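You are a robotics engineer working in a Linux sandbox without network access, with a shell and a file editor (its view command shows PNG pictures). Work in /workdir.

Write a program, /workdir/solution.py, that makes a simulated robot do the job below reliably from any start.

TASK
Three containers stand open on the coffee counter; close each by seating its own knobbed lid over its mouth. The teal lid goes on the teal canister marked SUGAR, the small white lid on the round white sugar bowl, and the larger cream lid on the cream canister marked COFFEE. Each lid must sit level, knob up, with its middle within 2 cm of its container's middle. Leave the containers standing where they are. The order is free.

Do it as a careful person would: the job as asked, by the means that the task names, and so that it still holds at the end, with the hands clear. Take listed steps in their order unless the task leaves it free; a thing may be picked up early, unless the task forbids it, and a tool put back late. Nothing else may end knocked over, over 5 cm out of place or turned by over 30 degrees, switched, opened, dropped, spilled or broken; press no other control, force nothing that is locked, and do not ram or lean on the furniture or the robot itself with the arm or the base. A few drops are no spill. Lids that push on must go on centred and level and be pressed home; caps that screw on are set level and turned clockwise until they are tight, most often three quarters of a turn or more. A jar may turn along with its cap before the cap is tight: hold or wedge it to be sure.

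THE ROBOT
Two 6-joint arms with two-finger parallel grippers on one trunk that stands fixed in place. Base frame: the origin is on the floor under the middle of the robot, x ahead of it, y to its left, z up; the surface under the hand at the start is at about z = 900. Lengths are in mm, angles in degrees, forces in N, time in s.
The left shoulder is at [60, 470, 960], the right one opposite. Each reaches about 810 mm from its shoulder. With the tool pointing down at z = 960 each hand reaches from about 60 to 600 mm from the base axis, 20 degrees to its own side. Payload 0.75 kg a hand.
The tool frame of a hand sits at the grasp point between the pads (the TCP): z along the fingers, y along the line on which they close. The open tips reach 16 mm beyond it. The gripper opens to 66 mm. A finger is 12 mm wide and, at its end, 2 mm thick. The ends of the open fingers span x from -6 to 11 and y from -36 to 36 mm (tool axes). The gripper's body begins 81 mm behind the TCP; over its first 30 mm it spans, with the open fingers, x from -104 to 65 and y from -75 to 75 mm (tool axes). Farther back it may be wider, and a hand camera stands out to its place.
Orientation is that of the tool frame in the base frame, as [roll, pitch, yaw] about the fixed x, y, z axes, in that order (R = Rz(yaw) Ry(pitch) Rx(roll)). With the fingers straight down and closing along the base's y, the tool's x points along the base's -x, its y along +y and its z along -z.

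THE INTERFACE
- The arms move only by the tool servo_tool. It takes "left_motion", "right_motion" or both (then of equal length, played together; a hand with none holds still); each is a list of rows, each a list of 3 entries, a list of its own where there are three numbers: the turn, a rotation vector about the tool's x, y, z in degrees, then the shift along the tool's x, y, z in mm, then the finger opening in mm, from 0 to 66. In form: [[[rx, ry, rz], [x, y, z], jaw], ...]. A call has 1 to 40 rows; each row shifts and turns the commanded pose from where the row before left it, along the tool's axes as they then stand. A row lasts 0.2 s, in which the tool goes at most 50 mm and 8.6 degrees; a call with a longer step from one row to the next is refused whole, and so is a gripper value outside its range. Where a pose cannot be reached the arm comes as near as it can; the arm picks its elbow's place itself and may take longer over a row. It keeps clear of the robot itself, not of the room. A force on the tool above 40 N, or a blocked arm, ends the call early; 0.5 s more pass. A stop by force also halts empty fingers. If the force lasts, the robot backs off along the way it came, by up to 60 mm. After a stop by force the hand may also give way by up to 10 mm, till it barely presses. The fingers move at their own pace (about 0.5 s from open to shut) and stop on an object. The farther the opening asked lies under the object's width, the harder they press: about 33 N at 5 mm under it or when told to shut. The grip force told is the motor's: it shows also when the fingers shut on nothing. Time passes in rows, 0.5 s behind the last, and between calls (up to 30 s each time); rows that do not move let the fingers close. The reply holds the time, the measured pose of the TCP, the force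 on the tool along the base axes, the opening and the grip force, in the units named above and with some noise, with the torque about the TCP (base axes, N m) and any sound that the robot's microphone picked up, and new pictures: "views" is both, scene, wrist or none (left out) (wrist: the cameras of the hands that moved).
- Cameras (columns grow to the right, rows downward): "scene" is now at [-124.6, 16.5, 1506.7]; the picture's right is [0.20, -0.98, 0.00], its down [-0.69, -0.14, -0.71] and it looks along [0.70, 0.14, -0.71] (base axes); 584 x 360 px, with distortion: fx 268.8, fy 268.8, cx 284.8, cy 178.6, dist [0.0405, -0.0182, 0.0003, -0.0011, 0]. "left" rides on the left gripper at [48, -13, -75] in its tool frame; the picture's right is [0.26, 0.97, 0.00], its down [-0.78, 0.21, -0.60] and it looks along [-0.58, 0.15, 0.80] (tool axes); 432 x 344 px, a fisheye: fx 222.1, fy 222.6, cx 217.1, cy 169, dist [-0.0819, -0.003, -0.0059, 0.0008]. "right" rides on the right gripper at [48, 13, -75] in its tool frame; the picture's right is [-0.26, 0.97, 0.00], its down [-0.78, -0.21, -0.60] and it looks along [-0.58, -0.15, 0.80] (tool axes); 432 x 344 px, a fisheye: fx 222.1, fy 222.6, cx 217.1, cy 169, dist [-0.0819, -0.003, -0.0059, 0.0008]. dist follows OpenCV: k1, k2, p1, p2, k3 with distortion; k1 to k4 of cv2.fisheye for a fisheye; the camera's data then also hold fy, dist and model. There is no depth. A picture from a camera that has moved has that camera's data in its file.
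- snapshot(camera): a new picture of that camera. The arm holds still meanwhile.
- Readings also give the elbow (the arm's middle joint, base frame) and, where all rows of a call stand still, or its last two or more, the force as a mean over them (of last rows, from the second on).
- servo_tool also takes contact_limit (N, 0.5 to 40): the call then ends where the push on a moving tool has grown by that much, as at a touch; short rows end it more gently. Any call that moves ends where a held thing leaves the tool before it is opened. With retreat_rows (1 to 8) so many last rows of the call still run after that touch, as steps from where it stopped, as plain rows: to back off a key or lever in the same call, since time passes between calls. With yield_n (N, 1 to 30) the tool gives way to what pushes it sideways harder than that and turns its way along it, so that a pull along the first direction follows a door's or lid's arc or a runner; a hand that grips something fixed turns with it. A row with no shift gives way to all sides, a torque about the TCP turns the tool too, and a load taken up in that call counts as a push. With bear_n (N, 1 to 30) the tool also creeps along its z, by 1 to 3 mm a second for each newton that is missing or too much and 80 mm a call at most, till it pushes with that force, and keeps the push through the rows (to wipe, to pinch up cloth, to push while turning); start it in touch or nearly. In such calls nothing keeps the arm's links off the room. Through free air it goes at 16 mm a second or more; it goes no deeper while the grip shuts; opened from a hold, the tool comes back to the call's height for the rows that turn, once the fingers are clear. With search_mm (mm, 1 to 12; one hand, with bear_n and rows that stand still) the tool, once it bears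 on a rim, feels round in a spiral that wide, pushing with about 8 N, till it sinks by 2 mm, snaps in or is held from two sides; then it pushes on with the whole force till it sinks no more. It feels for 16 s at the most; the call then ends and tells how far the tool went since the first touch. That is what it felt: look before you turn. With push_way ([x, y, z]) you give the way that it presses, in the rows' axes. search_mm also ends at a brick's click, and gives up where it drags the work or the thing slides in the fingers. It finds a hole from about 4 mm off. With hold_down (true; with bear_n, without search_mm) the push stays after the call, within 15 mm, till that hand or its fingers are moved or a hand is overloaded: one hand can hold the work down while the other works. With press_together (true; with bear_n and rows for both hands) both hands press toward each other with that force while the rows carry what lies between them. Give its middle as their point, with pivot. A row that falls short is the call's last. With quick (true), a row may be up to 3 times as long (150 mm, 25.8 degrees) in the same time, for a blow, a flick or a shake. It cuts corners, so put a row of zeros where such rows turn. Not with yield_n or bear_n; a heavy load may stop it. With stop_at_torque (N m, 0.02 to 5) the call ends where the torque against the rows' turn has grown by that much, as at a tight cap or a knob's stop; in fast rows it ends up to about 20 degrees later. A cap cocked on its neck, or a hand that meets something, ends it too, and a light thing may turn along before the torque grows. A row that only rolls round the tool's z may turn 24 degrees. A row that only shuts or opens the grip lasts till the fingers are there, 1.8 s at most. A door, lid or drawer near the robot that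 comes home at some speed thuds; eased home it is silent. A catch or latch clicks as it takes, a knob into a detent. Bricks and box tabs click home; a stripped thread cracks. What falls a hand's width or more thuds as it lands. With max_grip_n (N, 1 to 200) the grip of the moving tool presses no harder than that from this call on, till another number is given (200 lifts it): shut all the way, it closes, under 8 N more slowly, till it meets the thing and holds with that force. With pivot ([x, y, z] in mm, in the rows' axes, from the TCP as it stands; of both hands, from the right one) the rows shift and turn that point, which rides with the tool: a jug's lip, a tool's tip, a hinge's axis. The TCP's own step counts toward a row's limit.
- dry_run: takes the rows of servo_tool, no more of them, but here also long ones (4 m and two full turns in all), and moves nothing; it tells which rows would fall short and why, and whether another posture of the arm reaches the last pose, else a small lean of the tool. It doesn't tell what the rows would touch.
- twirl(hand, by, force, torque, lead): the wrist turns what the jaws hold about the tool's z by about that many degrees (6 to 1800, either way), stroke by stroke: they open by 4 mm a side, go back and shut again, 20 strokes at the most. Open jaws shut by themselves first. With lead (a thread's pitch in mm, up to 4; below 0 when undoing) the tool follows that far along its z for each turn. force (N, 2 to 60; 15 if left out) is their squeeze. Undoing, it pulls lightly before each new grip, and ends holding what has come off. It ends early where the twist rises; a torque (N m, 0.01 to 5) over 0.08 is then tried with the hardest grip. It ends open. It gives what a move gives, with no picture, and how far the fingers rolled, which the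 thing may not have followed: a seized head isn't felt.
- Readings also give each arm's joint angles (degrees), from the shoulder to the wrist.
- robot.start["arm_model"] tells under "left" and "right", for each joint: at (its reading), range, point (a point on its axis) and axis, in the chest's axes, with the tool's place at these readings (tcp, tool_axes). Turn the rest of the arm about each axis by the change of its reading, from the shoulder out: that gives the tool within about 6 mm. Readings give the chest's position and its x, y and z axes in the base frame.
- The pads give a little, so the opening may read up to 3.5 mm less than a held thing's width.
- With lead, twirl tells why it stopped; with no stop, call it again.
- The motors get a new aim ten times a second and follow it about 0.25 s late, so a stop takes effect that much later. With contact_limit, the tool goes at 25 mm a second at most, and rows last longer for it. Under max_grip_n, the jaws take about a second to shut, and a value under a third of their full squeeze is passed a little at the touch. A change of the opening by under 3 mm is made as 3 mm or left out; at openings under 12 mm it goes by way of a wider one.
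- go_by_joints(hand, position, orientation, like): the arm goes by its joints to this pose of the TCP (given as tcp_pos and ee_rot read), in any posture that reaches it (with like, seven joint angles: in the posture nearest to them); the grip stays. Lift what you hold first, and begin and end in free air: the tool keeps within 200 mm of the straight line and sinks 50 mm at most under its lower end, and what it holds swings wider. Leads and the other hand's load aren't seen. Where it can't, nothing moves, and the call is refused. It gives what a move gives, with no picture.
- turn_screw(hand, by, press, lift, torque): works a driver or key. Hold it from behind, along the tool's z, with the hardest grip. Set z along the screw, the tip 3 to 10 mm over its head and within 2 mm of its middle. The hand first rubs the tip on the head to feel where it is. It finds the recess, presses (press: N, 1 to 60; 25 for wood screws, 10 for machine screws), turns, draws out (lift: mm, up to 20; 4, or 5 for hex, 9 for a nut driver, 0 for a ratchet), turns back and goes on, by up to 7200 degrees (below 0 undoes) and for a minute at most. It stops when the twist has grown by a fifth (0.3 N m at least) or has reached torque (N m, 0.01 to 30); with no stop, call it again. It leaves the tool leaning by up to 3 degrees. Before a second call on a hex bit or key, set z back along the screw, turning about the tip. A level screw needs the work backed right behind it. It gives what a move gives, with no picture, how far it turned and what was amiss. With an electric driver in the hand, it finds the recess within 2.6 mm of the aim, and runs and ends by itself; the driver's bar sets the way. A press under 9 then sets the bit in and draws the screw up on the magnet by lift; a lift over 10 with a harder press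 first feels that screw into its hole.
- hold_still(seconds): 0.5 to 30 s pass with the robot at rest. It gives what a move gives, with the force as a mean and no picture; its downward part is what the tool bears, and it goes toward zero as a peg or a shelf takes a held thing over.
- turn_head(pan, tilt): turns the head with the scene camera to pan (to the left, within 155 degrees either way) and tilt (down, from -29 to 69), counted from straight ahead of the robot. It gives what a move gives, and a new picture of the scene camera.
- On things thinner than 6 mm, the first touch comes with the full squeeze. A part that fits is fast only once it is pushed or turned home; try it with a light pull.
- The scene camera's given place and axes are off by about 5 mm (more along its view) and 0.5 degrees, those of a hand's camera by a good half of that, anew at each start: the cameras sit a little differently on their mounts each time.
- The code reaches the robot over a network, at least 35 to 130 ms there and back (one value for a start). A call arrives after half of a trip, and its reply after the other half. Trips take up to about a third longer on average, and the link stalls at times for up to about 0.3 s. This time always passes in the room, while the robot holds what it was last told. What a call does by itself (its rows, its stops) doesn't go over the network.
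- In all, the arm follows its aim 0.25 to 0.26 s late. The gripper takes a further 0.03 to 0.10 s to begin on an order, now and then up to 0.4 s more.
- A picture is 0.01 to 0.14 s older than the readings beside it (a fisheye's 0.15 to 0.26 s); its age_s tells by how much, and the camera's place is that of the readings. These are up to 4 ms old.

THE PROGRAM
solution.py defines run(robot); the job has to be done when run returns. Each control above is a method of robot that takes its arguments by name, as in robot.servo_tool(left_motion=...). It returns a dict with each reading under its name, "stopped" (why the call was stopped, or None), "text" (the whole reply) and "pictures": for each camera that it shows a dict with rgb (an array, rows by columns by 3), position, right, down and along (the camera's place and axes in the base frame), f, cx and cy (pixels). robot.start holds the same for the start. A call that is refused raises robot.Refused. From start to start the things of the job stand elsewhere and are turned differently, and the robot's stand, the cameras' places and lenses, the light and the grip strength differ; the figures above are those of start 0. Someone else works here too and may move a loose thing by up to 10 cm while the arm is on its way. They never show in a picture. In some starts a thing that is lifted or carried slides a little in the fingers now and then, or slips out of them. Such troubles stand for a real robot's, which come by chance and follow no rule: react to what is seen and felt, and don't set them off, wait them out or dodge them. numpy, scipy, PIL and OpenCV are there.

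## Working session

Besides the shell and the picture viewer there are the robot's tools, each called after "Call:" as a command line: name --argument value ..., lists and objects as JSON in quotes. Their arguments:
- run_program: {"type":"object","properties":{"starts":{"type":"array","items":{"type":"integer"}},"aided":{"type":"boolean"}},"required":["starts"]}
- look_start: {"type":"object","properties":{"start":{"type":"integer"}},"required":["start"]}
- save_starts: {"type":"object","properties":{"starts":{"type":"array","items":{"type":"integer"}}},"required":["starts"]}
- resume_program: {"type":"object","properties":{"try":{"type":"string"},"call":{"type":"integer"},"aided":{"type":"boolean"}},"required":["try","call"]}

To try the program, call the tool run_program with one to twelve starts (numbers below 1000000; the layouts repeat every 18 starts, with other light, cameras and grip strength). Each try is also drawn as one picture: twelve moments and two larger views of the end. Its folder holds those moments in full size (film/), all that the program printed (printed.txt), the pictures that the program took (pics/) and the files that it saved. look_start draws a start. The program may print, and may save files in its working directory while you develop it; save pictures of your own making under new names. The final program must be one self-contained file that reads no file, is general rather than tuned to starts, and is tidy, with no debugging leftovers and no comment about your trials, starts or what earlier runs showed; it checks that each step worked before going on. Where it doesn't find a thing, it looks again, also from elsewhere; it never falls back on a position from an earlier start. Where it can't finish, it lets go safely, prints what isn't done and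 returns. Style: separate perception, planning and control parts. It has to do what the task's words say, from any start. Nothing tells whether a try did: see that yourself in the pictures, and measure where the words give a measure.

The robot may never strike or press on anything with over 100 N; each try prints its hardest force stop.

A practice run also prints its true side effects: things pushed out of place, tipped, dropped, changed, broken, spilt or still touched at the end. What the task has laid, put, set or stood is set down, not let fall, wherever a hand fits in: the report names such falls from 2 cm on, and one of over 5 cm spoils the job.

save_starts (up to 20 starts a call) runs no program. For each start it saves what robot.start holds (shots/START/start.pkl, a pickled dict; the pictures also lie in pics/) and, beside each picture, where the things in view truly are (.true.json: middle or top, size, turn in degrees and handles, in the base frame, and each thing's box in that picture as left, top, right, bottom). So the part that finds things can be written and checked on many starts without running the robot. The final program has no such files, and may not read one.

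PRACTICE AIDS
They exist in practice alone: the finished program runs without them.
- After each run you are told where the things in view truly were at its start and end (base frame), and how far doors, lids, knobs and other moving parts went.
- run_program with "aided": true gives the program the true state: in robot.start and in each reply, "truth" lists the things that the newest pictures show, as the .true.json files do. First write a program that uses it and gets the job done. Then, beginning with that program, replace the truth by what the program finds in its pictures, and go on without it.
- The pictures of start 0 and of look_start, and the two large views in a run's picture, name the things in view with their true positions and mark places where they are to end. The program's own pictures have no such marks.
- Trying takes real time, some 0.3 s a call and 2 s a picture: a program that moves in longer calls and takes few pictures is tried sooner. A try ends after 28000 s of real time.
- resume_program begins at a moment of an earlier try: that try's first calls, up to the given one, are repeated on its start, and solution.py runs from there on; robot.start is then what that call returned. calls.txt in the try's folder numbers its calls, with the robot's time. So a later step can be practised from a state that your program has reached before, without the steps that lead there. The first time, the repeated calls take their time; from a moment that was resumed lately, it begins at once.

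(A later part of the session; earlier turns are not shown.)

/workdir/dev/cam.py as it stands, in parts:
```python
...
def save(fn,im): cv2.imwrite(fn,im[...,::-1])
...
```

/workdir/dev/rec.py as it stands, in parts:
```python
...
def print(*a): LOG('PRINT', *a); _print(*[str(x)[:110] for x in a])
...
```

Call:
run_program --starts '[3015,3016,3017,3018,3019,3020,3021,3022,3023]'

```text
start 3015: the program ran to its end; ended at 262 s after 157 calls; force stops 0; side effects: none; picture: runs/039_start3015/film.png
truly, at the start (base frame, mm): lid middle [320.0, 200.0, 922.0], turned -90.0 degrees; canister middle [363.0, -6.0, 945.0], turned 58.0 degrees; sugar bowl lid middle [283.0, -169.0, 918.0], turned -122.0 degrees; sugar bowl middle [498.0, -55.0, 932.0], turned -171.0 degrees; lid middle [320.0, -300.0, 922.0], turned -90.0 degrees; canister middle [485.0, -198.0, 945.0], turned 156.0 degrees; bar cloth middle [568.0, -353.0, 901.0], its own corners [[489.0, -268.0, 901.0], [484.0, -427.0, 901.0], [643.0, -434.0, 903.0], [648.0, -275.0, 901.0]], 100% lying open; milk jug middle [515.0, 237.0, 955.0], turned -118.0 degrees; steam wand middle [657.0, 254.0, 1097.0], turned to -0.0 degrees (shut 0.0, open 45.0); two-cup button middle [649.0, 274.0, 1180.0], slid to -0.0 (shut 0.0, open 2.0); blue latte cup middle [526.0, 384.0, 932.0], turned 110.0 degrees; one-cup button middle [649.0, 305.0, 1180.0], slid to -0.0 (shut 0.0, open 2.0)
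truly, at the end (base frame, mm): lid middle [364.0, -8.0, 998.0], turned -100.0 degrees; canister middle [364.0, -8.0, 945.0], turned 58.0 degrees; sugar bowl lid middle [499.0, -53.0, 976.0], turned -115.0 degrees; sugar bowl middle [499.0, -54.0, 932.0], turned -171.0 degrees; lid middle [489.0, -201.0, 997.0], turned -91.0 degrees; canister middle [489.0, -201.0, 945.0], turned 156.0 degrees; blue latte cup middle [526.0, 384.0, 932.0], turned 110.0 degrees; grind button middle [646.0, 424.0, 1168.0], slid to -0.0 (shut 0.0, open 2.0); milk jug middle [515.0, 237.0, 955.0], turned -118.0 degrees; dose dial middle [643.0, 381.0, 1176.0], turned to 60.0 degrees (shut 0.0, open 60.0); power button middle [652.0, 424.0, 1192.0], slid to -0.0 (shut 0.0, open 2.0); bar cloth middle [568.0, -353.0, 901.0], its own corners [[489.0, -268.0, 901.0], [484.0, -427.0, 901.0], [643.0, -434.0, 903.0], [648.0, -275.0, 901.0]], 100% lying open; program button middle [649.0, 336.0, 1180.0], slid to -0.0 (shut 0.0, open 2.0); one-cup button middle [649.0, 305.0, 1180.0], slid to -0.0 (shut 0.0, open 2.0); portafilter middle [635.0, 336.0, 1104.0], turned -104.0 degrees; two-cup button middle [649.0, 274.0, 1180.0], slid to -0.0 (shut 0.0, open 2.0)
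truly, parts that move: steam wand turns from 0 (shut) to 45 (open) degrees: -0 at the start, -0 to -0 on the way, -0 at the end; two-cup button slides from 0 (shut) to 2 (open) mm: -0 at the start, -0 to -0 on the way, -0 at the end; one-cup button slides from 0 (shut) to 2 (open) mm: -0 at the start, -0 to -0 on the way, -0 at the end; grind button slides from 0 (shut) to 2 (open) mm: -0 at the start, -0 to -0 on the way, -0 at the end; dose dial turns from 0 (shut) to 60 (open) degrees: 60 at the start, 60 to 60 on the way, 60 at the end; power button slides from 0 (shut) to 2 (open) mm: -0 at the start, -0 to -0 on the way, -0 at the end; program button slides from 0 (shut) to 2 (open) mm: -0 at the start, -0 to -0 on the way, -0 at the end; steam dial turns from 0 (shut) to 60 (open) degrees: 0 at the start, 0 to 0 on the way, 0 at the end

start 3016: the program ran to its end; ended at 244 s after 154 calls; force stops 0; side effects: none; picture: runs/039_start3016/film.png
truly, at the start (base frame, mm): lid middle [320.0, 250.0, 922.0], turned -90.0 degrees; canister middle [466.0, 129.0, 945.0], turned -27.0 degrees; sugar bowl lid middle [280.0, 79.0, 918.0], turned 26.0 degrees; sugar bowl middle [421.0, -23.0, 932.0], turned 143.0 degrees; lid middle [320.0, -250.0, 922.0], turned -90.0 degrees; canister middle [410.0, -160.0, 945.0], turned -90.0 degrees; milk jug middle [515.0, 286.0, 955.0], turned -118.0 degrees; bar cloth middle [568.0, -303.0, 901.0], its own corners [[489.0, -218.0, 901.0], [484.0, -377.0, 901.0], [643.0, -384.0, 903.0], [648.0, -225.0, 901.0]], 100% lying open; steam wand middle [657.0, 303.0, 1097.0], turned to -0.0 degrees (shut 0.0, open 45.0); two-cup button middle [649.0, 324.0, 1180.0], slid to -0.0 (shut 0.0, open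 2.0)
truly, at the end (base frame, mm): lid middle [469.0, 128.0, 998.0], turned -89.0 degrees; canister middle [469.0, 128.0, 945.0], turned -27.0 degrees; sugar bowl lid middle [421.0, -24.0, 976.0], turned 32.0 degrees; sugar bowl middle [421.0, -23.0, 932.0], turned 143.0 degrees; lid middle [410.0, -157.0, 997.0], turned -89.0 degrees; canister middle [410.0, -157.0, 945.0], turned -90.0 degrees; blue latte cup middle [526.0, 434.0, 932.0], turned 110.0 degrees; milk jug middle [515.0, 286.0, 955.0], turned -118.0 degrees; grind button middle [646.0, 474.0, 1168.0], slid to -0.0 (shut 0.0, open 2.0); dose dial middle [643.0, 431.0, 1176.0], turned to 60.0 degrees (shut 0.0, open 60.0); power button middle [652.0, 474.0, 1192.0], slid to -0.0 (shut 0.0, open 2.0); program button middle [649.0, 386.0, 1180.0], slid to -0.0 (shut 0.0, open 2.0); one-cup button middle [649.0, 355.0, 1180.0], slid to -0.0 (shut 0.0, open 2.0); two-cup button middle [649.0, 324.0, 1180.0], slid to -0.0 (shut 0.0, open 2.0); portafilter middle [635.0, 386.0, 1104.0], turned -104.0 degrees; bar cloth middle [568.0, -303.0, 901.0], its own corners [[489.0, -218.0, 901.0], [484.0, -377.0, 901.0], [643.0, -384.0, 903.0], [648.0, -225.0, 901.0]], 100% lying open
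truly, parts that move: steam wand turns from 0 (shut) to 45 (open) degrees: -0 at the start, -0 to -0 on the way, -0 at the end; two-cup button slides from 0 (shut) to 2 (open) mm: -0 at the start, -0 to -0 on the way, -0 at the end; grind button slides from 0 (shut) to 2 (open) mm: -0 at the start, -0 to -0 on the way, -0 at the end; dose dial turns from 0 (shut) to 60 (open) degrees: 60 at the start, 60 to 60 on the way, 60 at the end; power button slides from 0 (shut) to 2 (open) mm: -0 at the start, -0 to -0 on the way, -0 at the end; program button slides from 0 (shut) to 2 (open) mm: -0 at the start, -0 to -0 on the way, -0 at the end; one-cup button slides from 0 (shut) to 2 (open) mm: -0 at the start, -0 to -0 on the way, -0 at the end; steam dial turns from 0 (shut) to 60 (open) degrees: 0 at the start, 0 to 0 on the way, 0 at the end

start 3017: the program ran to its end; ended at 240 s after 156 calls; force stops 0; side effects: none; picture: runs/039_start3017/film.png
truly, at the start (base frame, mm): lid middle [320.0, 150.0, 922.0], turned -90.0 degrees; canister middle [421.0, 32.0, 945.0], turned 171.0 degrees; sugar bowl lid middle [354.0, -103.0, 918.0], turned 7.0 degrees; sugar bowl middle [483.0, -111.0, 932.0], turned -41.0 degrees; lid middle [320.0, -350.0, 922.0], turned -90.0 degrees; canister middle [461.0, -268.0, 945.0], turned 179.0 degrees; milk jug middle [515.0, 186.0, 955.0], turned -118.0 degrees; bar cloth middle [568.0, -403.0, 901.0], its own corners [[489.0, -318.0, 901.0], [484.0, -477.0, 901.0], [643.0, -484.0, 903.0], [648.0, -325.0, 901.0]], 100% lying open; steam wand middle [657.0, 203.0, 1097.0], turned to -0.0 degrees (shut 0.0, open 45.0); two-cup button middle [649.0, 224.0, 1180.0], slid to -0.0 (shut 0.0, open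 2.0); blue latte cup middle [526.0, 334.0, 932.0], turned 110.0 degrees; one-cup button middle [649.0, 255.0, 1180.0], slid to -0.0 (shut 0.0, open 2.0); top coffee cabinet drawer middle [455.0, 250.0, 771.0], slid to 0.0 (shut 0.0, open 475.0); program button middle [649.0, 286.0, 1180.0], slid to -0.0 (shut 0.0, open 2.0); portafilter middle [635.0, 286.0, 1104.0], turned -104.0 degrees
truly, at the end (base frame, mm): lid middle [419.0, 29.0, 998.0], turned -88.0 degrees; canister middle [419.0, 29.0, 945.0], turned 172.0 degrees; sugar bowl lid middle [483.0, -110.0, 976.0], turned -4.0 degrees; sugar bowl middle [484.0, -110.0, 932.0], turned -42.0 degrees; lid middle [461.0, -264.0, 998.0], turned -88.0 degrees; canister middle [461.0, -264.0, 945.0], turned 179.0 degrees; blue latte cup middle [526.0, 334.0, 932.0], turned 110.0 degrees; bar cloth middle [568.0, -403.0, 901.0], its own corners [[489.0, -318.0, 901.0], [484.0, -477.0, 901.0], [643.0, -484.0, 903.0], [648.0, -325.0, 901.0]], 100% lying open; grind button middle [646.0, 374.0, 1168.0], slid to -0.0 (shut 0.0, open 2.0); power button middle [652.0, 374.0, 1192.0], slid to -0.0 (shut 0.0, open 2.0); dose dial middle [643.0, 331.0, 1176.0], turned to 60.0 degrees (shut 0.0, open 60.0); milk jug middle [515.0, 186.0, 955.0], turned -118.0 degrees; program button middle [649.0, 286.0, 1180.0], slid to -0.0 (shut 0.0, open 2.0); tumbler middle [635.0, 560.0, 946.0], turned -90.0 degrees; one-cup button middle [649.0, 255.0, 1180.0], slid to -0.0 (shut 0.0, open 2.0); portafilter middle [635.0, 286.0, 1104.0], turned -104.0 degrees
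truly, parts that move: steam wand turns from 0 (shut) to 45 (open) degrees: -0 at the start, -0 to -0 on the way, -0 at the end; two-cup button slides from 0 (shut) to 2 (open) mm: -0 at the start, -0 to -0 on the way, -0 at the end; one-cup button slides from 0 (shut) to 2 (open) mm: -0 at the start, -0 to -0 on the way, -0 at the end; top coffee cabinet drawer slides from 0 (shut) to 475 (open) mm: 0 at the start, 0 to 0 on the way, 0 at the end; program button slides from 0 (shut) to 2 (open) mm: -0 at the start, -0 to -0 on the way, -0 at the end; grind button slides from 0 (shut) to 2 (open) mm: -0 at the start, -0 to -0 on the way, -0 at the end; power button slides from 0 (shut) to 2 (open) mm: -0 at the start, -0 to -0 on the way, -0 at the end; dose dial turns from 0 (shut) to 60 (open) degrees: 60 at the start, 60 to 60 on the way, 60 at the end

start 3018: the program ran to its end; ended at 254 s after 159 calls; force stops 0; side effects: none; picture: runs/039_start3018/film.png
truly, at the start (base frame, mm): lid middle [370.0, 150.0, 922.0], turned -90.0 degrees; canister middle [460.0, 60.0, 945.0], turned -90.0 degrees; sugar bowl lid middle [323.0, -167.0, 918.0], turned 14.0 degrees; sugar bowl middle [531.0, -88.0, 932.0], turned -114.0 degrees; lid middle [370.0, -350.0, 922.0], turned -90.0 degrees; canister middle [523.0, -252.0, 945.0], turned -8.0 degrees; blue latte cup middle [576.0, 334.0, 932.0], turned 110.0 degrees; grind button middle [696.0, 374.0, 1168.0], slid to -0.0 (shut 0.0, open 2.0); power button middle [702.0, 374.0, 1192.0], slid to -0.0 (shut 0.0, open 2.0); dose dial middle [693.0, 331.0, 1176.0], turned to 60.0 degrees (shut 0.0, open 60.0); tumbler middle [685.0, 560.0, 946.0], turned -90.0 degrees; program button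 middle [699.0, 286.0, 1180.0], slid to -0.0 (shut 0.0, open 2.0); milk jug middle [565.0, 187.0, 955.0], turned -118.0 degrees; drip tray middle [724.0, 331.0, 935.0], turned -90.0 degrees; one-cup button middle [699.0, 255.0, 1180.0], slid to -0.0 (shut 0.0, open 2.0); portafilter middle [685.0, 286.0, 1104.0], turned -104.0 degrees
truly, at the end (base frame, mm): lid middle [457.0, 55.0, 998.0], turned -89.0 degrees; canister middle [457.0, 55.0, 945.0], turned -90.0 degrees; sugar bowl lid middle [532.0, -87.0, 976.0], turned 1.0 degrees; sugar bowl middle [531.0, -88.0, 932.0], turned -114.0 degrees; lid middle [524.0, -250.0, 998.0], turned -87.0 degrees; canister middle [524.0, -250.0, 945.0], turned -8.0 degrees; blue latte cup middle [576.0, 334.0, 932.0], turned 110.0 degrees; bar cloth middle [618.0, -403.0, 901.0], its own corners [[539.0, -318.0, 901.0], [534.0, -477.0, 901.0], [693.0, -484.0, 903.0], [698.0, -325.0, 901.0]], 100% lying open; grind button middle [696.0, 374.0, 1168.0], slid to -0.0 (shut 0.0, open 2.0); power button middle [702.0, 374.0, 1192.0], slid to -0.0 (shut 0.0, open 2.0); dose dial middle [693.0, 331.0, 1176.0], turned to 60.0 degrees (shut 0.0, open 60.0); milk jug middle [565.0, 187.0, 955.0], turned -118.0 degrees
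truly, parts that move: grind button slides from 0 (shut) to 2 (open) mm: -0 at the start, -0 to -0 on the way, -0 at the end; power button slides from 0 (shut) to 2 (open) mm: -0 at the start, -0 to -0 on the way, -0 at the end; dose dial turns from 0 (shut) to 60 (open) degrees: 60 at the start, 60 to 60 on the way, 60 at the end; program button slides from 0 (shut) to 2 (open) mm: -0 at the start, -0 to -0 on the way, -0 at the end; one-cup button slides from 0 (shut) to 2 (open) mm: -0 at the start, -0 to -0 on the way, -0 at the end; steam wand turns from 0 (shut) to 45 (open) degrees: -0 at the start, -0 to -0 on the way, -0 at the end; two-cup button slides from 0 (shut) to 2 (open) mm: -0 at the start, -0 to -0 on the way, -0 at the end; steam dial turns from 0 (shut) to 60 (open) degrees: 0 at the start, 0 to 0 on the way, 0 at the end

start 3019: the program ran to its end; ended at 395 s after 246 calls; force stops 0; side effects: none; picture: runs/039_start3019/film.png
truly, at the start (base frame, mm): lid middle [370.0, 150.0, 922.0], turned -90.0 degrees; canister middle [460.0, 60.0, 945.0], turned -90.0 degrees; sugar bowl lid middle [334.0, -52.0, 918.0], turned -128.0 degrees; sugar bowl middle [543.0, -92.0, 932.0], turned 37.0 degrees; lid middle [370.0, -350.0, 922.0], turned -90.0 degrees; canister middle [500.0, -231.0, 945.0], turned 64.0 degrees; milk jug middle [565.0, 187.0, 955.0], turned -118.0 degrees; blue latte cup middle [576.0, 334.0, 932.0], turned 110.0 degrees; bar cloth middle [618.0, -403.0, 901.0], its own corners [[539.0, -318.0, 901.0], [534.0, -477.0, 901.0], [693.0, -484.0, 903.0], [698.0, -325.0, 901.0]], 100% lying open; steam wand middle [707.0, 204.0, 1097.0], turned to -0.0 degrees (shut 0.0, open 45.0); two-cup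 button middle [699.0, 224.0, 1180.0], slid to -0.0 (shut 0.0, open 2.0)
truly, at the end (base frame, mm): lid middle [460.0, 57.0, 997.0], turned -90.0 degrees; canister middle [460.0, 57.0, 945.0], turned -90.0 degrees; sugar bowl lid middle [544.0, -91.0, 976.0], turned -149.0 degrees; sugar bowl middle [544.0, -91.0, 932.0], turned 37.0 degrees; lid middle [501.0, -231.0, 998.0], turned -82.0 degrees; canister middle [501.0, -231.0, 945.0], turned 64.0 degrees; blue latte cup middle [576.0, 334.0, 932.0], turned 110.0 degrees; bar cloth middle [618.0, -403.0, 901.0], its own corners [[539.0, -318.0, 901.0], [534.0, -477.0, 901.0], [693.0, -484.0, 903.0], [698.0, -325.0, 901.0]], 100% lying open; grind button middle [696.0, 374.0, 1168.0], slid to -0.0 (shut 0.0, open 2.0); power button middle [702.0, 374.0, 1192.0], slid to -0.0 (shut 0.0, open 2.0); dose dial middle [693.0, 331.0, 1176.0], turned to 60.0 degrees (shut 0.0, open 60.0); milk jug middle [565.0, 187.0, 955.0], turned -118.0 degrees; tumbler middle [685.0, 560.0, 946.0], turned -90.0 degrees
truly, parts that move: steam wand turns from 0 (shut) to 45 (open) degrees: -0 at the start, -0 to -0 on the way, -0 at the end; two-cup button slides from 0 (shut) to 2 (open) mm: -0 at the start, -0 to -0 on the way, -0 at the end; grind button slides from 0 (shut) to 2 (open) mm: -0 at the start, -0 to -0 on the way, -0 at the end; power button slides from 0 (shut) to 2 (open) mm: -0 at the start, -0 to -0 on the way, -0 at the end; dose dial turns from 0 (shut) to 60 (open) degrees: 60 at the start, 60 to 60 on the way, 60 at the end; steam dial turns from 0 (shut) to 60 (open) degrees: 0 at the start, 0 to 0 on the way, 0 at the end; one-cup button slides from 0 (shut) to 2 (open) mm: -0 at the start, -0 to -0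 on the way, -0 at the end; top coffee cabinet drawer slides from 0 (shut) to 475 (open) mm: 0 at the start, 0 to 0 on the way, 0 at the end
COFFEE canister: the cream lid has slid to the fingertips
SUGAR canister: stopped in row 5 (left hand): the held thing left the tool; the commanded pose is now the measured one

start 3020: the program ran to its end; ended at 247 s after 146 calls; force stops 0; side effects: none; picture: runs/039_start3020/film.png
truly, at the start (base frame, mm): lid middle [370.0, 200.0, 922.0], turned -90.0 degrees; canister middle [401.0, 51.0, 945.0], turned -173.0 degrees; sugar bowl lid middle [327.0, -67.0, 918.0], turned -155.0 degrees; sugar bowl middle [555.0, -27.0, 932.0], turned -142.0 degrees; lid middle [370.0, -300.0, 922.0], turned -90.0 degrees; canister middle [509.0, -201.0, 945.0], turned -149.0 degrees; milk jug middle [565.0, 236.0, 955.0], turned -118.0 degrees
truly, at the end (base frame, mm): lid middle [404.0, 51.0, 998.0], turned -101.0 degrees; canister middle [404.0, 51.0, 945.0], turned -172.0 degrees; sugar bowl lid middle [556.0, -27.0, 976.0], turned 146.0 degrees; sugar bowl middle [555.0, -26.0, 932.0], turned -143.0 degrees; lid middle [512.0, -203.0, 998.0], turned -88.0 degrees; canister middle [512.0, -203.0, 945.0], turned -149.0 degrees; blue latte cup middle [576.0, 384.0, 932.0], turned 110.0 degrees; milk jug middle [565.0, 236.0, 955.0], turned -118.0 degrees; grind button middle [696.0, 424.0, 1168.0], slid to -0.0 (shut 0.0, open 2.0); dose dial middle [693.0, 381.0, 1176.0], turned to 60.0 degrees (shut 0.0, open 60.0); bar cloth middle [618.0, -353.0, 901.0], its own corners [[539.0, -268.0, 901.0], [534.0, -427.0, 901.0], [693.0, -434.0, 903.0], [698.0, -275.0, 901.0]], 100% lying open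; power button middle [702.0, 424.0, 1192.0], slid to -0.0 (shut 0.0, open 2.0); program button middle [699.0, 336.0, 1180.0], slid to -0.0 (shut 0.0, open 2.0); one-cup button middle [699.0, 305.0, 1180.0], slid to -0.0 (shut 0.0, open 2.0); top coffee cabinet drawer middle [505.0, 300.0, 771.0], slid to 0.0 (shut 0.0, open 475.0)
truly, parts that move: grind button slides from 0 (shut) to 2 (open) mm: -0 at the start, -0 to -0 on the way, -0 at the end; dose dial turns from 0 (shut) to 60 (open) degrees: 60 at the start, 60 to 60 on the way, 60 at the end; power button slides from 0 (shut) to 2 (open) mm: -0 at the start, -0 to -0 on the way, -0 at the end; program button slides from 0 (shut) to 2 (open) mm: -0 at the start, -0 to -0 on the way, -0 at the end; one-cup button slides from 0 (shut) to 2 (open) mm: -0 at the start, -0 to -0 on the way, -0 at the end; steam wand turns from 0 (shut) to 45 (open) degrees: -0 at the start, -0 to -0 on the way, -0 at the end; two-cup button slides from 0 (shut) to 2 (open) mm: -0 at the start, -0 to -0 on the way, -0 at the end; steam dial turns from 0 (shut) to 60 (open) degrees: 0 at the start, 0 to 0 on the way, 0 at the end

start 3021: the program ran to its end; ended at 290 s after 176 calls; force stops 0; side effects: none; picture: runs/039_start3021/film.png
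truly, at the start (base frame, mm): lid middle [320.0, 200.0, 922.0], turned -90.0 degrees; canister middle [442.0, 73.0, 945.0], turned -17.0 degrees; sugar bowl lid middle [280.0, -29.0, 918.0], turned -52.0 degrees; sugar bowl middle [470.0, -71.0, 932.0], turned -51.0 degrees; lid middle [320.0, -300.0, 922.0], turned -90.0 degrees; canister middle [410.0, -210.0, 945.0], turned -90.0 degrees; milk jug middle [515.0, 236.0, 955.0], turned -118.0 degrees; bar cloth middle [568.0, -353.0, 901.0], its own corners [[489.0, -268.0, 901.0], [484.0, -427.0, 901.0], [643.0, -434.0, 903.0], [648.0, -275.0, 901.0]], 100% lying open; steam wand middle [657.0, 253.0, 1097.0], turned to -0.0 degrees (shut 0.0, open 45.0); two-cup button middle [649.0, 274.0, 1180.0], slid to -0.0 (shut 0.0, open 2.0); blue latte cup middle [526.0, 384.0, 932.0], turned 110.0 degrees
truly, at the end (base frame, mm): lid middle [440.0, 72.0, 998.0], turned -89.0 degrees; canister middle [440.0, 72.0, 945.0], turned -17.0 degrees; sugar bowl lid middle [471.0, -70.0, 976.0], turned -70.0 degrees; sugar bowl middle [471.0, -70.0, 932.0], turned -51.0 degrees; lid middle [412.0, -212.0, 998.0], turned -87.0 degrees; canister middle [412.0, -212.0, 945.0], turned -90.0 degrees; blue latte cup middle [526.0, 384.0, 932.0], turned 110.0 degrees; grind button middle [646.0, 424.0, 1168.0], slid to -0.0 (shut 0.0, open 2.0); dose dial middle [643.0, 381.0, 1176.0], turned to 60.0 degrees (shut 0.0, open 60.0); milk jug middle [515.0, 236.0, 955.0], turned -118.0 degrees; power button middle [652.0, 424.0, 1192.0], slid to -0.0 (shut 0.0, open 2.0); bar cloth middle [568.0, -353.0, 901.0], its own corners [[489.0, -268.0, 901.0], [484.0, -427.0, 901.0], [643.0, -434.0, 903.0], [648.0, -275.0, 901.0]],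 100% lying open; program button middle [649.0, 336.0, 1180.0], slid to -0.0 (shut 0.0, open 2.0); one-cup button middle [649.0, 305.0, 1180.0], slid to -0.0 (shut 0.0, open 2.0); portafilter middle [635.0, 336.0, 1104.0], turned -104.0 degrees; two-cup button middle [649.0, 274.0, 1180.0], slid to -0.0 (shut 0.0, open 2.0)
truly, parts that move: steam wand turns from 0 (shut) to 45 (open) degrees: -0 at the start, -0 to -0 on the way, -0 at the end; two-cup button slides from 0 (shut) to 2 (open) mm: -0 at the start, -0 to -0 on the way, -0 at the end; grind button slides from 0 (shut) to 2 (open) mm: -0 at the start, -0 to -0 on the way, -0 at the end; dose dial turns from 0 (shut) to 60 (open) degrees: 60 at the start, 60 to 60 on the way, 60 at the end; power button slides from 0 (shut) to 2 (open) mm: -0 at the start, -0 to -0 on the way, -0 at the end; program button slides from 0 (shut) to 2 (open) mm: -0 at the start, -0 to -0 on the way, -0 at the end; one-cup button slides from 0 (shut) to 2 (open) mm: -0 at the start, -0 to -0 on the way, -0 at the end; top coffee cabinet drawer slides from 0 (shut) to 475 (open) mm: 0 at the start, 0 to 0 on the way, 0 at the end
sugar bowl: the white lid is not where it was

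start 3022: the program ran to its end; ended at 254 s after 156 calls; force stops 0; side effects: none; picture: runs/039_start3022/film.png
truly, at the start (base frame, mm): lid middle [370.0, 350.0, 922.0], turned -90.0 degrees; canister middle [383.0, 186.0, 945.0], turned 165.0 degrees; sugar bowl lid middle [327.0, 42.0, 918.0], turned 68.0 degrees; sugar bowl middle [554.0, 52.0, 932.0], turned 90.0 degrees; lid middle [370.0, -150.0, 922.0], turned -90.0 degrees; canister middle [489.0, -62.0, 945.0], turned -81.0 degrees; milk jug middle [565.0, 387.0, 955.0], turned -118.0 degrees; bar cloth middle [618.0, -203.0, 901.0], its own corners [[539.0, -118.0, 901.0], [534.0, -277.0, 901.0], [693.0, -284.0, 903.0], [698.0, -125.0, 901.0]], 100% lying open
truly, at the end (base frame, mm): lid middle [385.0, 187.0, 997.0], turned -111.0 degrees; canister middle [386.0, 187.0, 945.0], turned 165.0 degrees; sugar bowl lid middle [554.0, 51.0, 976.0], turned 41.0 degrees; sugar bowl middle [554.0, 52.0, 932.0], turned 90.0 degrees; lid middle [492.0, -64.0, 998.0], turned -91.0 degrees; canister middle [492.0, -64.0, 945.0], turned -81.0 degrees; milk jug middle [565.0, 387.0, 955.0], turned -118.0 degrees; blue latte cup middle [576.0, 534.0, 932.0], turned 110.0 degrees; dose dial middle [693.0, 531.0, 1176.0], turned to 60.0 degrees (shut 0.0, open 60.0); one-cup button middle [699.0, 455.0, 1180.0], slid to -0.0 (shut 0.0, open 2.0); program button middle [699.0, 486.0, 1180.0], slid to -0.0 (shut 0.0, open 2.0); two-cup button middle [699.0, 424.0, 1180.0], slid to -0.0 (shut 0.0, open 2.0); top coffee cabinet drawer middle [505.0, 450.0, 771.0], slid to 0.0 (shut 0.0, open 475.0); grind button middle [696.0, 574.0, 1168.0], slid to -0.0 (shut 0.0, open 2.0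); steam wand middle [707.0, 404.0, 1097.0], turned to -0.0 degrees (shut 0.0, open 45.0); power button middle [702.0, 574.0, 1192.0], slid to -0.0 (shut 0.0, open 2.0)
truly, parts that move: dose dial turns from 0 (shut) to 60 (open) degrees: 60 at the start, 60 to 60 on the way, 60 at the end; program button slides from 0 (shut) to 2 (open) mm: -0 at the start, -0 to -0 on the way, -0 at the end; one-cup button slides from 0 (shut) to 2 (open) mm: -0 at the start, -0 to -0 on the way, -0 at the end; two-cup button slides from 0 (shut) to 2 (open) mm: -0 at the start, -0 to -0 on the way, -0 at the end; grind button slides from 0 (shut) to 2 (open) mm: -0 at the start, -0 to -0 on the way, -0 at the end; top coffee cabinet drawer slides from 0 (shut) to 475 (open) mm: 0 at the start, 0 to 0 on the way, 0 at the end; steam wand turns from 0 (shut) to 45 (open) degrees: -0 at the start, -0 to -0 on the way, -0 at the end; power button slides from 0 (shut) to 2 (open) mm: -0 at the start, -0 to -0 on the way, -0 at the end

start 3023: the program ran to its end; ended at 243 s after 148 calls; force stops 0; side effects: none; picture: runs/039_start3023/film.png
truly, at the start (base frame, mm): lid middle [320.0, 200.0, 922.0], turned -90.0 degrees; canister middle [440.0, 69.0, 945.0], turned 169.0 degrees; sugar bowl lid middle [259.0, -50.0, 918.0], turned 149.0 degrees; sugar bowl middle [558.0, -29.0, 932.0], turned 94.0 degrees; lid middle [320.0, -300.0, 922.0], turned -90.0 degrees; canister middle [407.0, -119.0, 945.0], turned 118.0 degrees; milk jug middle [515.0, 236.0, 955.0], turned -118.0 degrees; steam wand middle [657.0, 253.0, 1097.0], turned to -0.0 degrees (shut 0.0, open 45.0); two-cup button middle [649.0, 274.0, 1180.0], slid to -0.0 (shut 0.0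, open 2.0); blue latte cup middle [526.0, 384.0, 932.0], turned 110.0 degrees; one-cup button middle [649.0, 305.0, 1180.0], slid to -0.0 (shut 0.0, open 2.0); top coffee cabinet drawer middle [455.0, 300.0, 771.0], slid to 0.0 (shut 0.0, open 475.0)
truly, at the end (base frame, mm): lid middle [441.0, 71.0, 998.0], turned -90.0 degrees; canister middle [441.0, 71.0, 945.0], turned 170.0 degrees; sugar bowl lid middle [559.0, -28.0, 976.0], turned 141.0 degrees; sugar bowl middle [558.0, -29.0, 932.0], turned 95.0 degrees; lid middle [410.0, -119.0, 998.0], turned -79.0 degrees; canister middle [410.0, -119.0, 945.0], turned 118.0 degrees; blue latte cup middle [526.0, 384.0, 932.0], turned 110.0 degrees; grind button middle [646.0, 424.0, 1168.0], slid to -0.0 (shut 0.0, open 2.0); dose dial middle [643.0, 381.0, 1176.0], turned to 60.0 degrees (shut 0.0, open 60.0); milk jug middle [515.0, 236.0, 955.0], turned -118.0 degrees; power button middle [652.0, 424.0, 1192.0], slid to -0.0 (shut 0.0, open 2.0); bar cloth middle [568.0, -353.0, 901.0], its own corners [[489.0, -268.0, 901.0], [484.0, -427.0, 901.0], [643.0, -434.0, 903.0], [648.0, -275.0, 901.0]], 100% lying open; program button middle [649.0, 336.0, 1180.0], slid to -0.0 (shut 0.0, open 2.0); one-cup button middle [649.0, 305.0, 1180.0], slid to -0.0 (shut 0.0, open 2.0); portafilter middle [635.0, 336.0, 1104.0], turned -104.0 degrees; two-cup button middle [649.0, 274.0, 1180.0], slid to -0.0 (shut 0.0, open 2.0)
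truly, parts that move: steam wand turns from 0 (shut) to 45 (open) degrees: -0 at the start, -0 to -0 on the way, -0 at the end; two-cup button slides from 0 (shut) to 2 (open) mm: -0 at the start, -0 to -0 on the way, -0 at the end; one-cup button slides from 0 (shut) to 2 (open) mm: -0 at the start, -0 to -0 on the way, -0 at the end; top coffee cabinet drawer slides from 0 (shut) to 475 (open) mm: 0 at the start, 0 to 0 on the way, 0 at the end; grind button slides from 0 (shut) to 2 (open) mm: -0 at the start, -0 to -0 on the way, -0 at the end; dose dial turns from 0 (shut) to 60 (open) degrees: 60 at the start, 60 to 60 on the way, 60 at the end; power button slides from 0 (shut) to 2 (open) mm: -0 at the start, -0 to -0 on the way, -0 at the end; program button slides from 0 (shut) to 2 (open) mm: -0 at the start, -0 to -0 on the way, -0 at the end
```

```bash
cd /workdir; cmp solution.py dev/final_v3.py && cmp solution.py runs/039_start3023/solution.py && echo same; for d in runs/038_* runs/039_*; do [ -s $d/printed.txt ] && echo "$d: $(cut -c1-100 $d/printed.txt | tr '\n' '|')"; done; ls runs/039_start3019/pics | grep scene | tail -2; python3 - <<'E'
import glob,json,numpy as np
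from PIL import Image,ImageDraw
tiles=[]
for d in sorted(glob.glob('/workdir/runs/03[89]_*')):
    p=sorted(glob.glob(d+'/pics/*scene*.png')+glob.glob(d+'/pics/*scene*.jpg'))
    if not p: print('none',d); continue
    im=Image.open(p[-1]).convert('RGB'); w,h=im.size
    im=im.crop((int(w*.32),int(h*.32),int(w*.74),int(h*.74))).resize((420,260),Image.LANCZOS)
    ImageDraw.Draw(im).text((4,4),d[-4:],fill='red'); tiles.append(im)
M=Image.new('RGB',(420*4,260*5))
for i,t in enumerate(tiles): M.paste(t,(420*(i%4),260*(i//4)))
M.save('/workdir/dev/ends_v3.png'); print(len(tiles))
E
```

```text
same
runs/038_start3010: COFFEE canister: stopped in row 8 (right hand): the held thing left the tool; the commanded pose is |
runs/038_start3011: sugar bowl: the white lid is not where it was|
runs/039_start3019: COFFEE canister: the cream lid has slid to the fingertips|SUGAR canister: stopped in row 5 (left hand): the held thing left the tool; the commanded pose is no|
runs/039_start3021: sugar bowl: the white lid is not where it was|
282_scene.json
282_scene.png
18
```

View /workdir/runs/039_start3019/film.png

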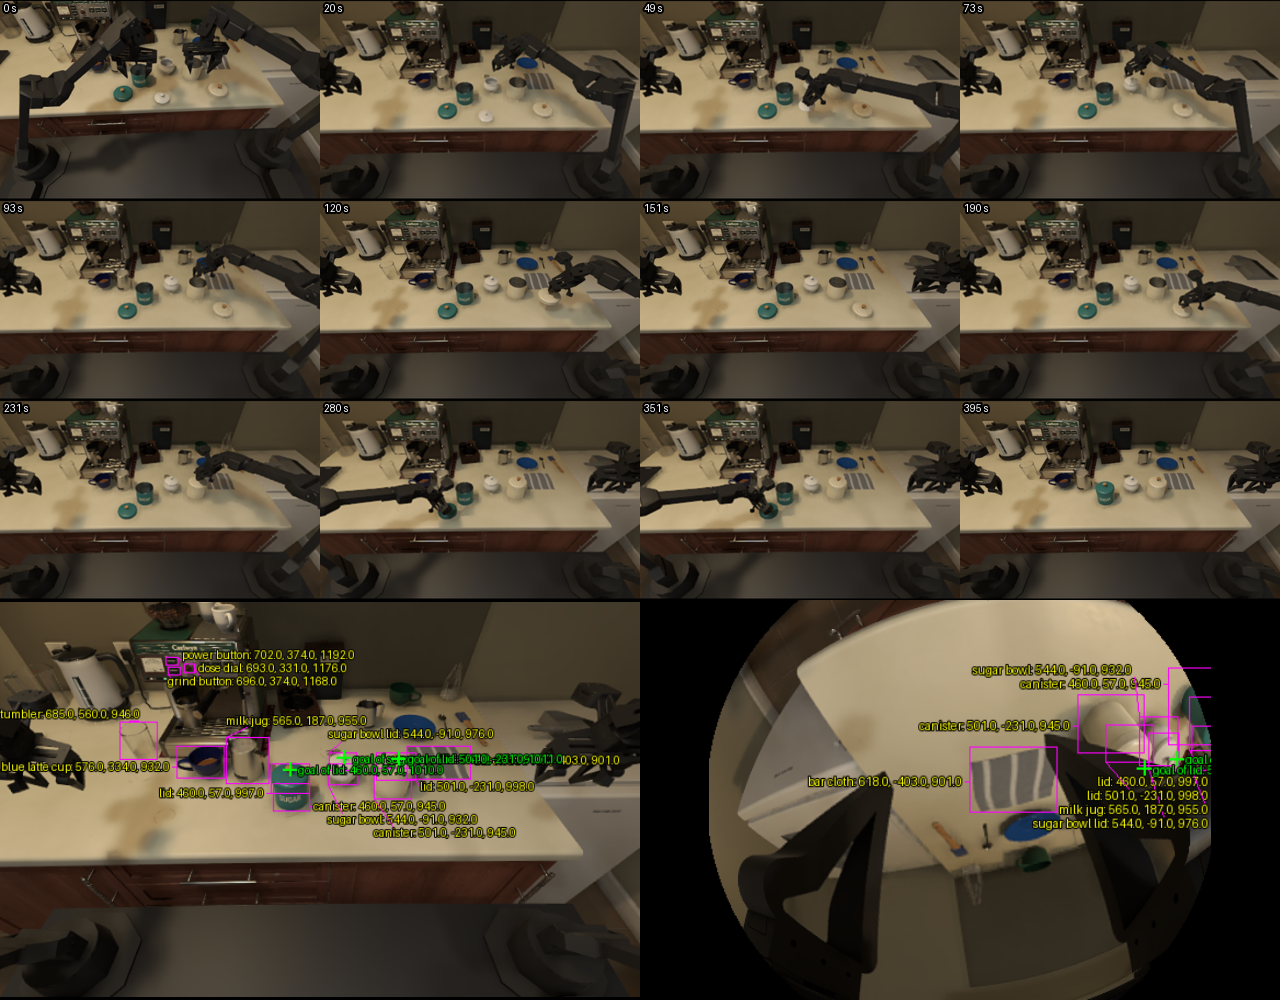

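View /workdir/dev/ends_v3.png

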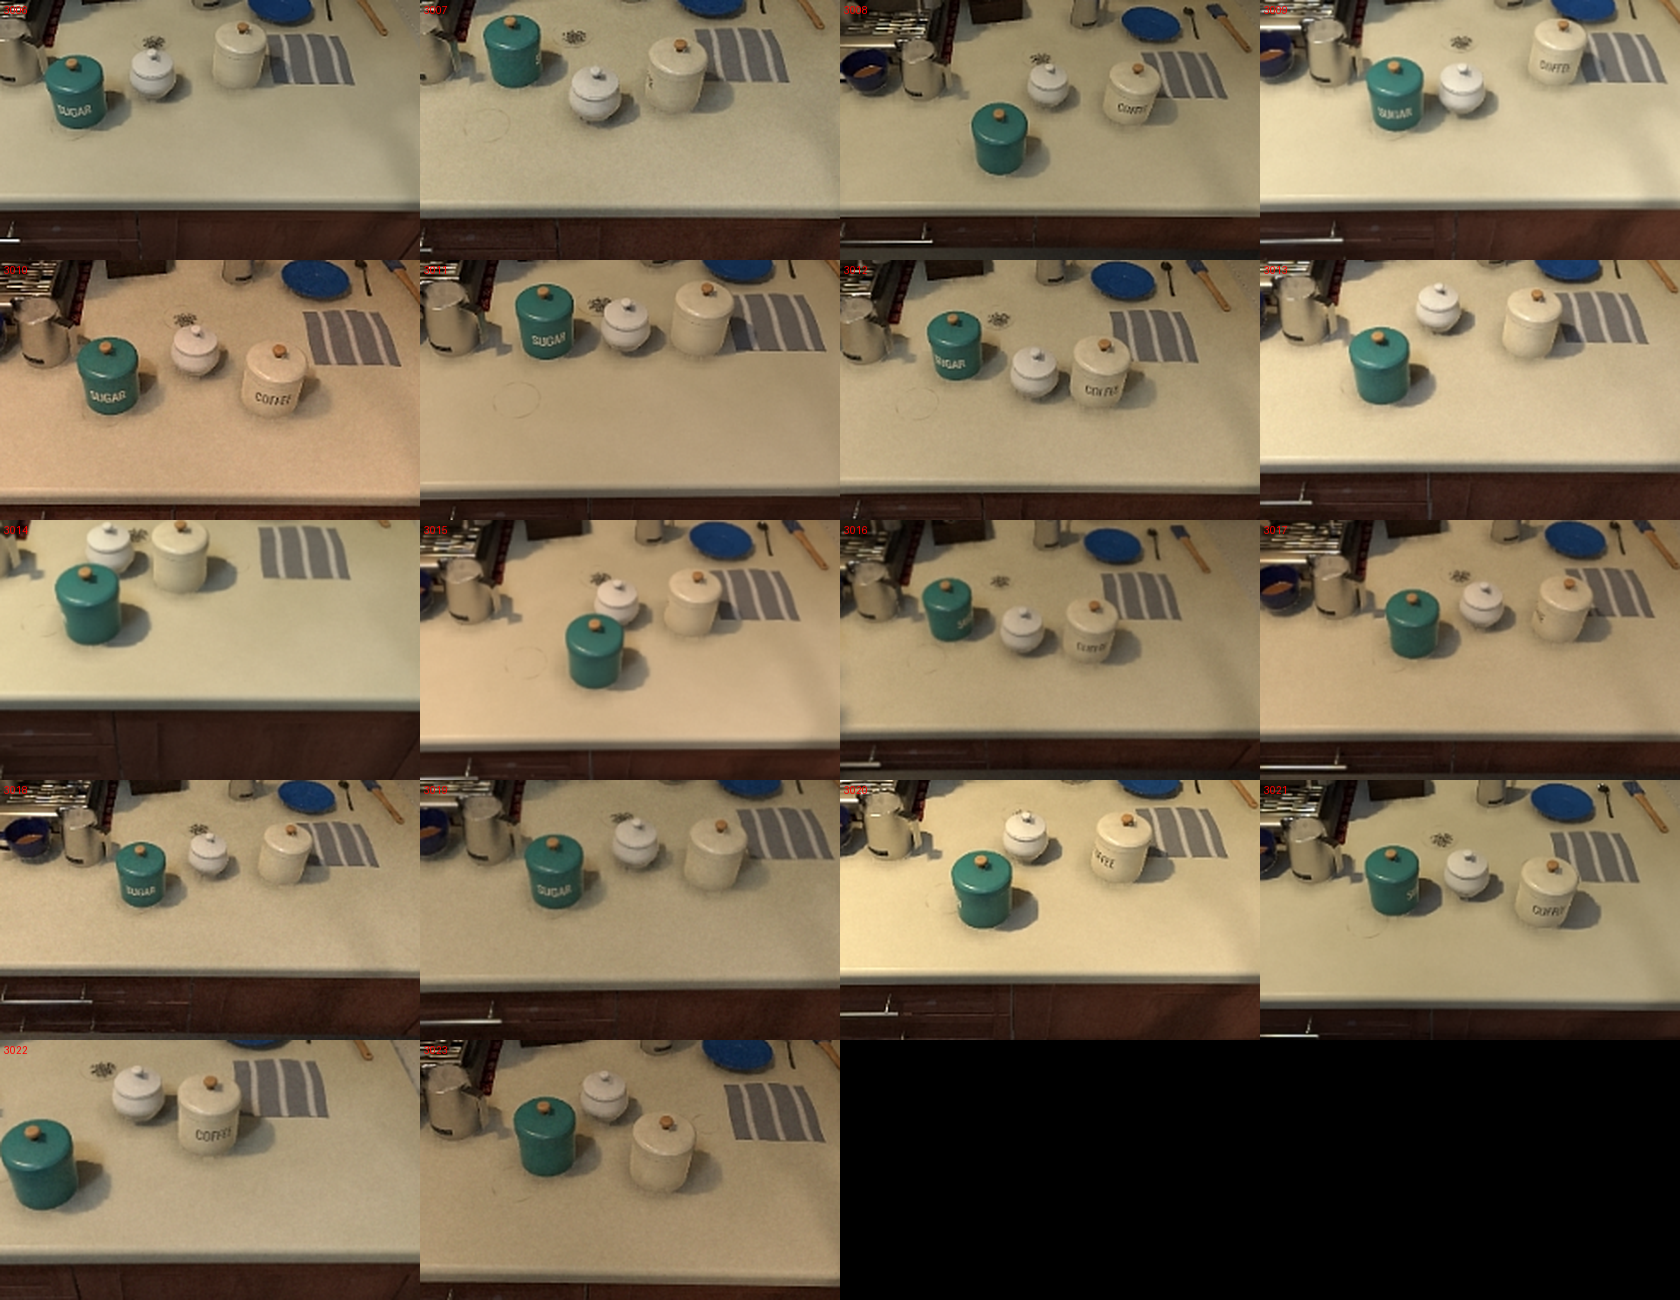

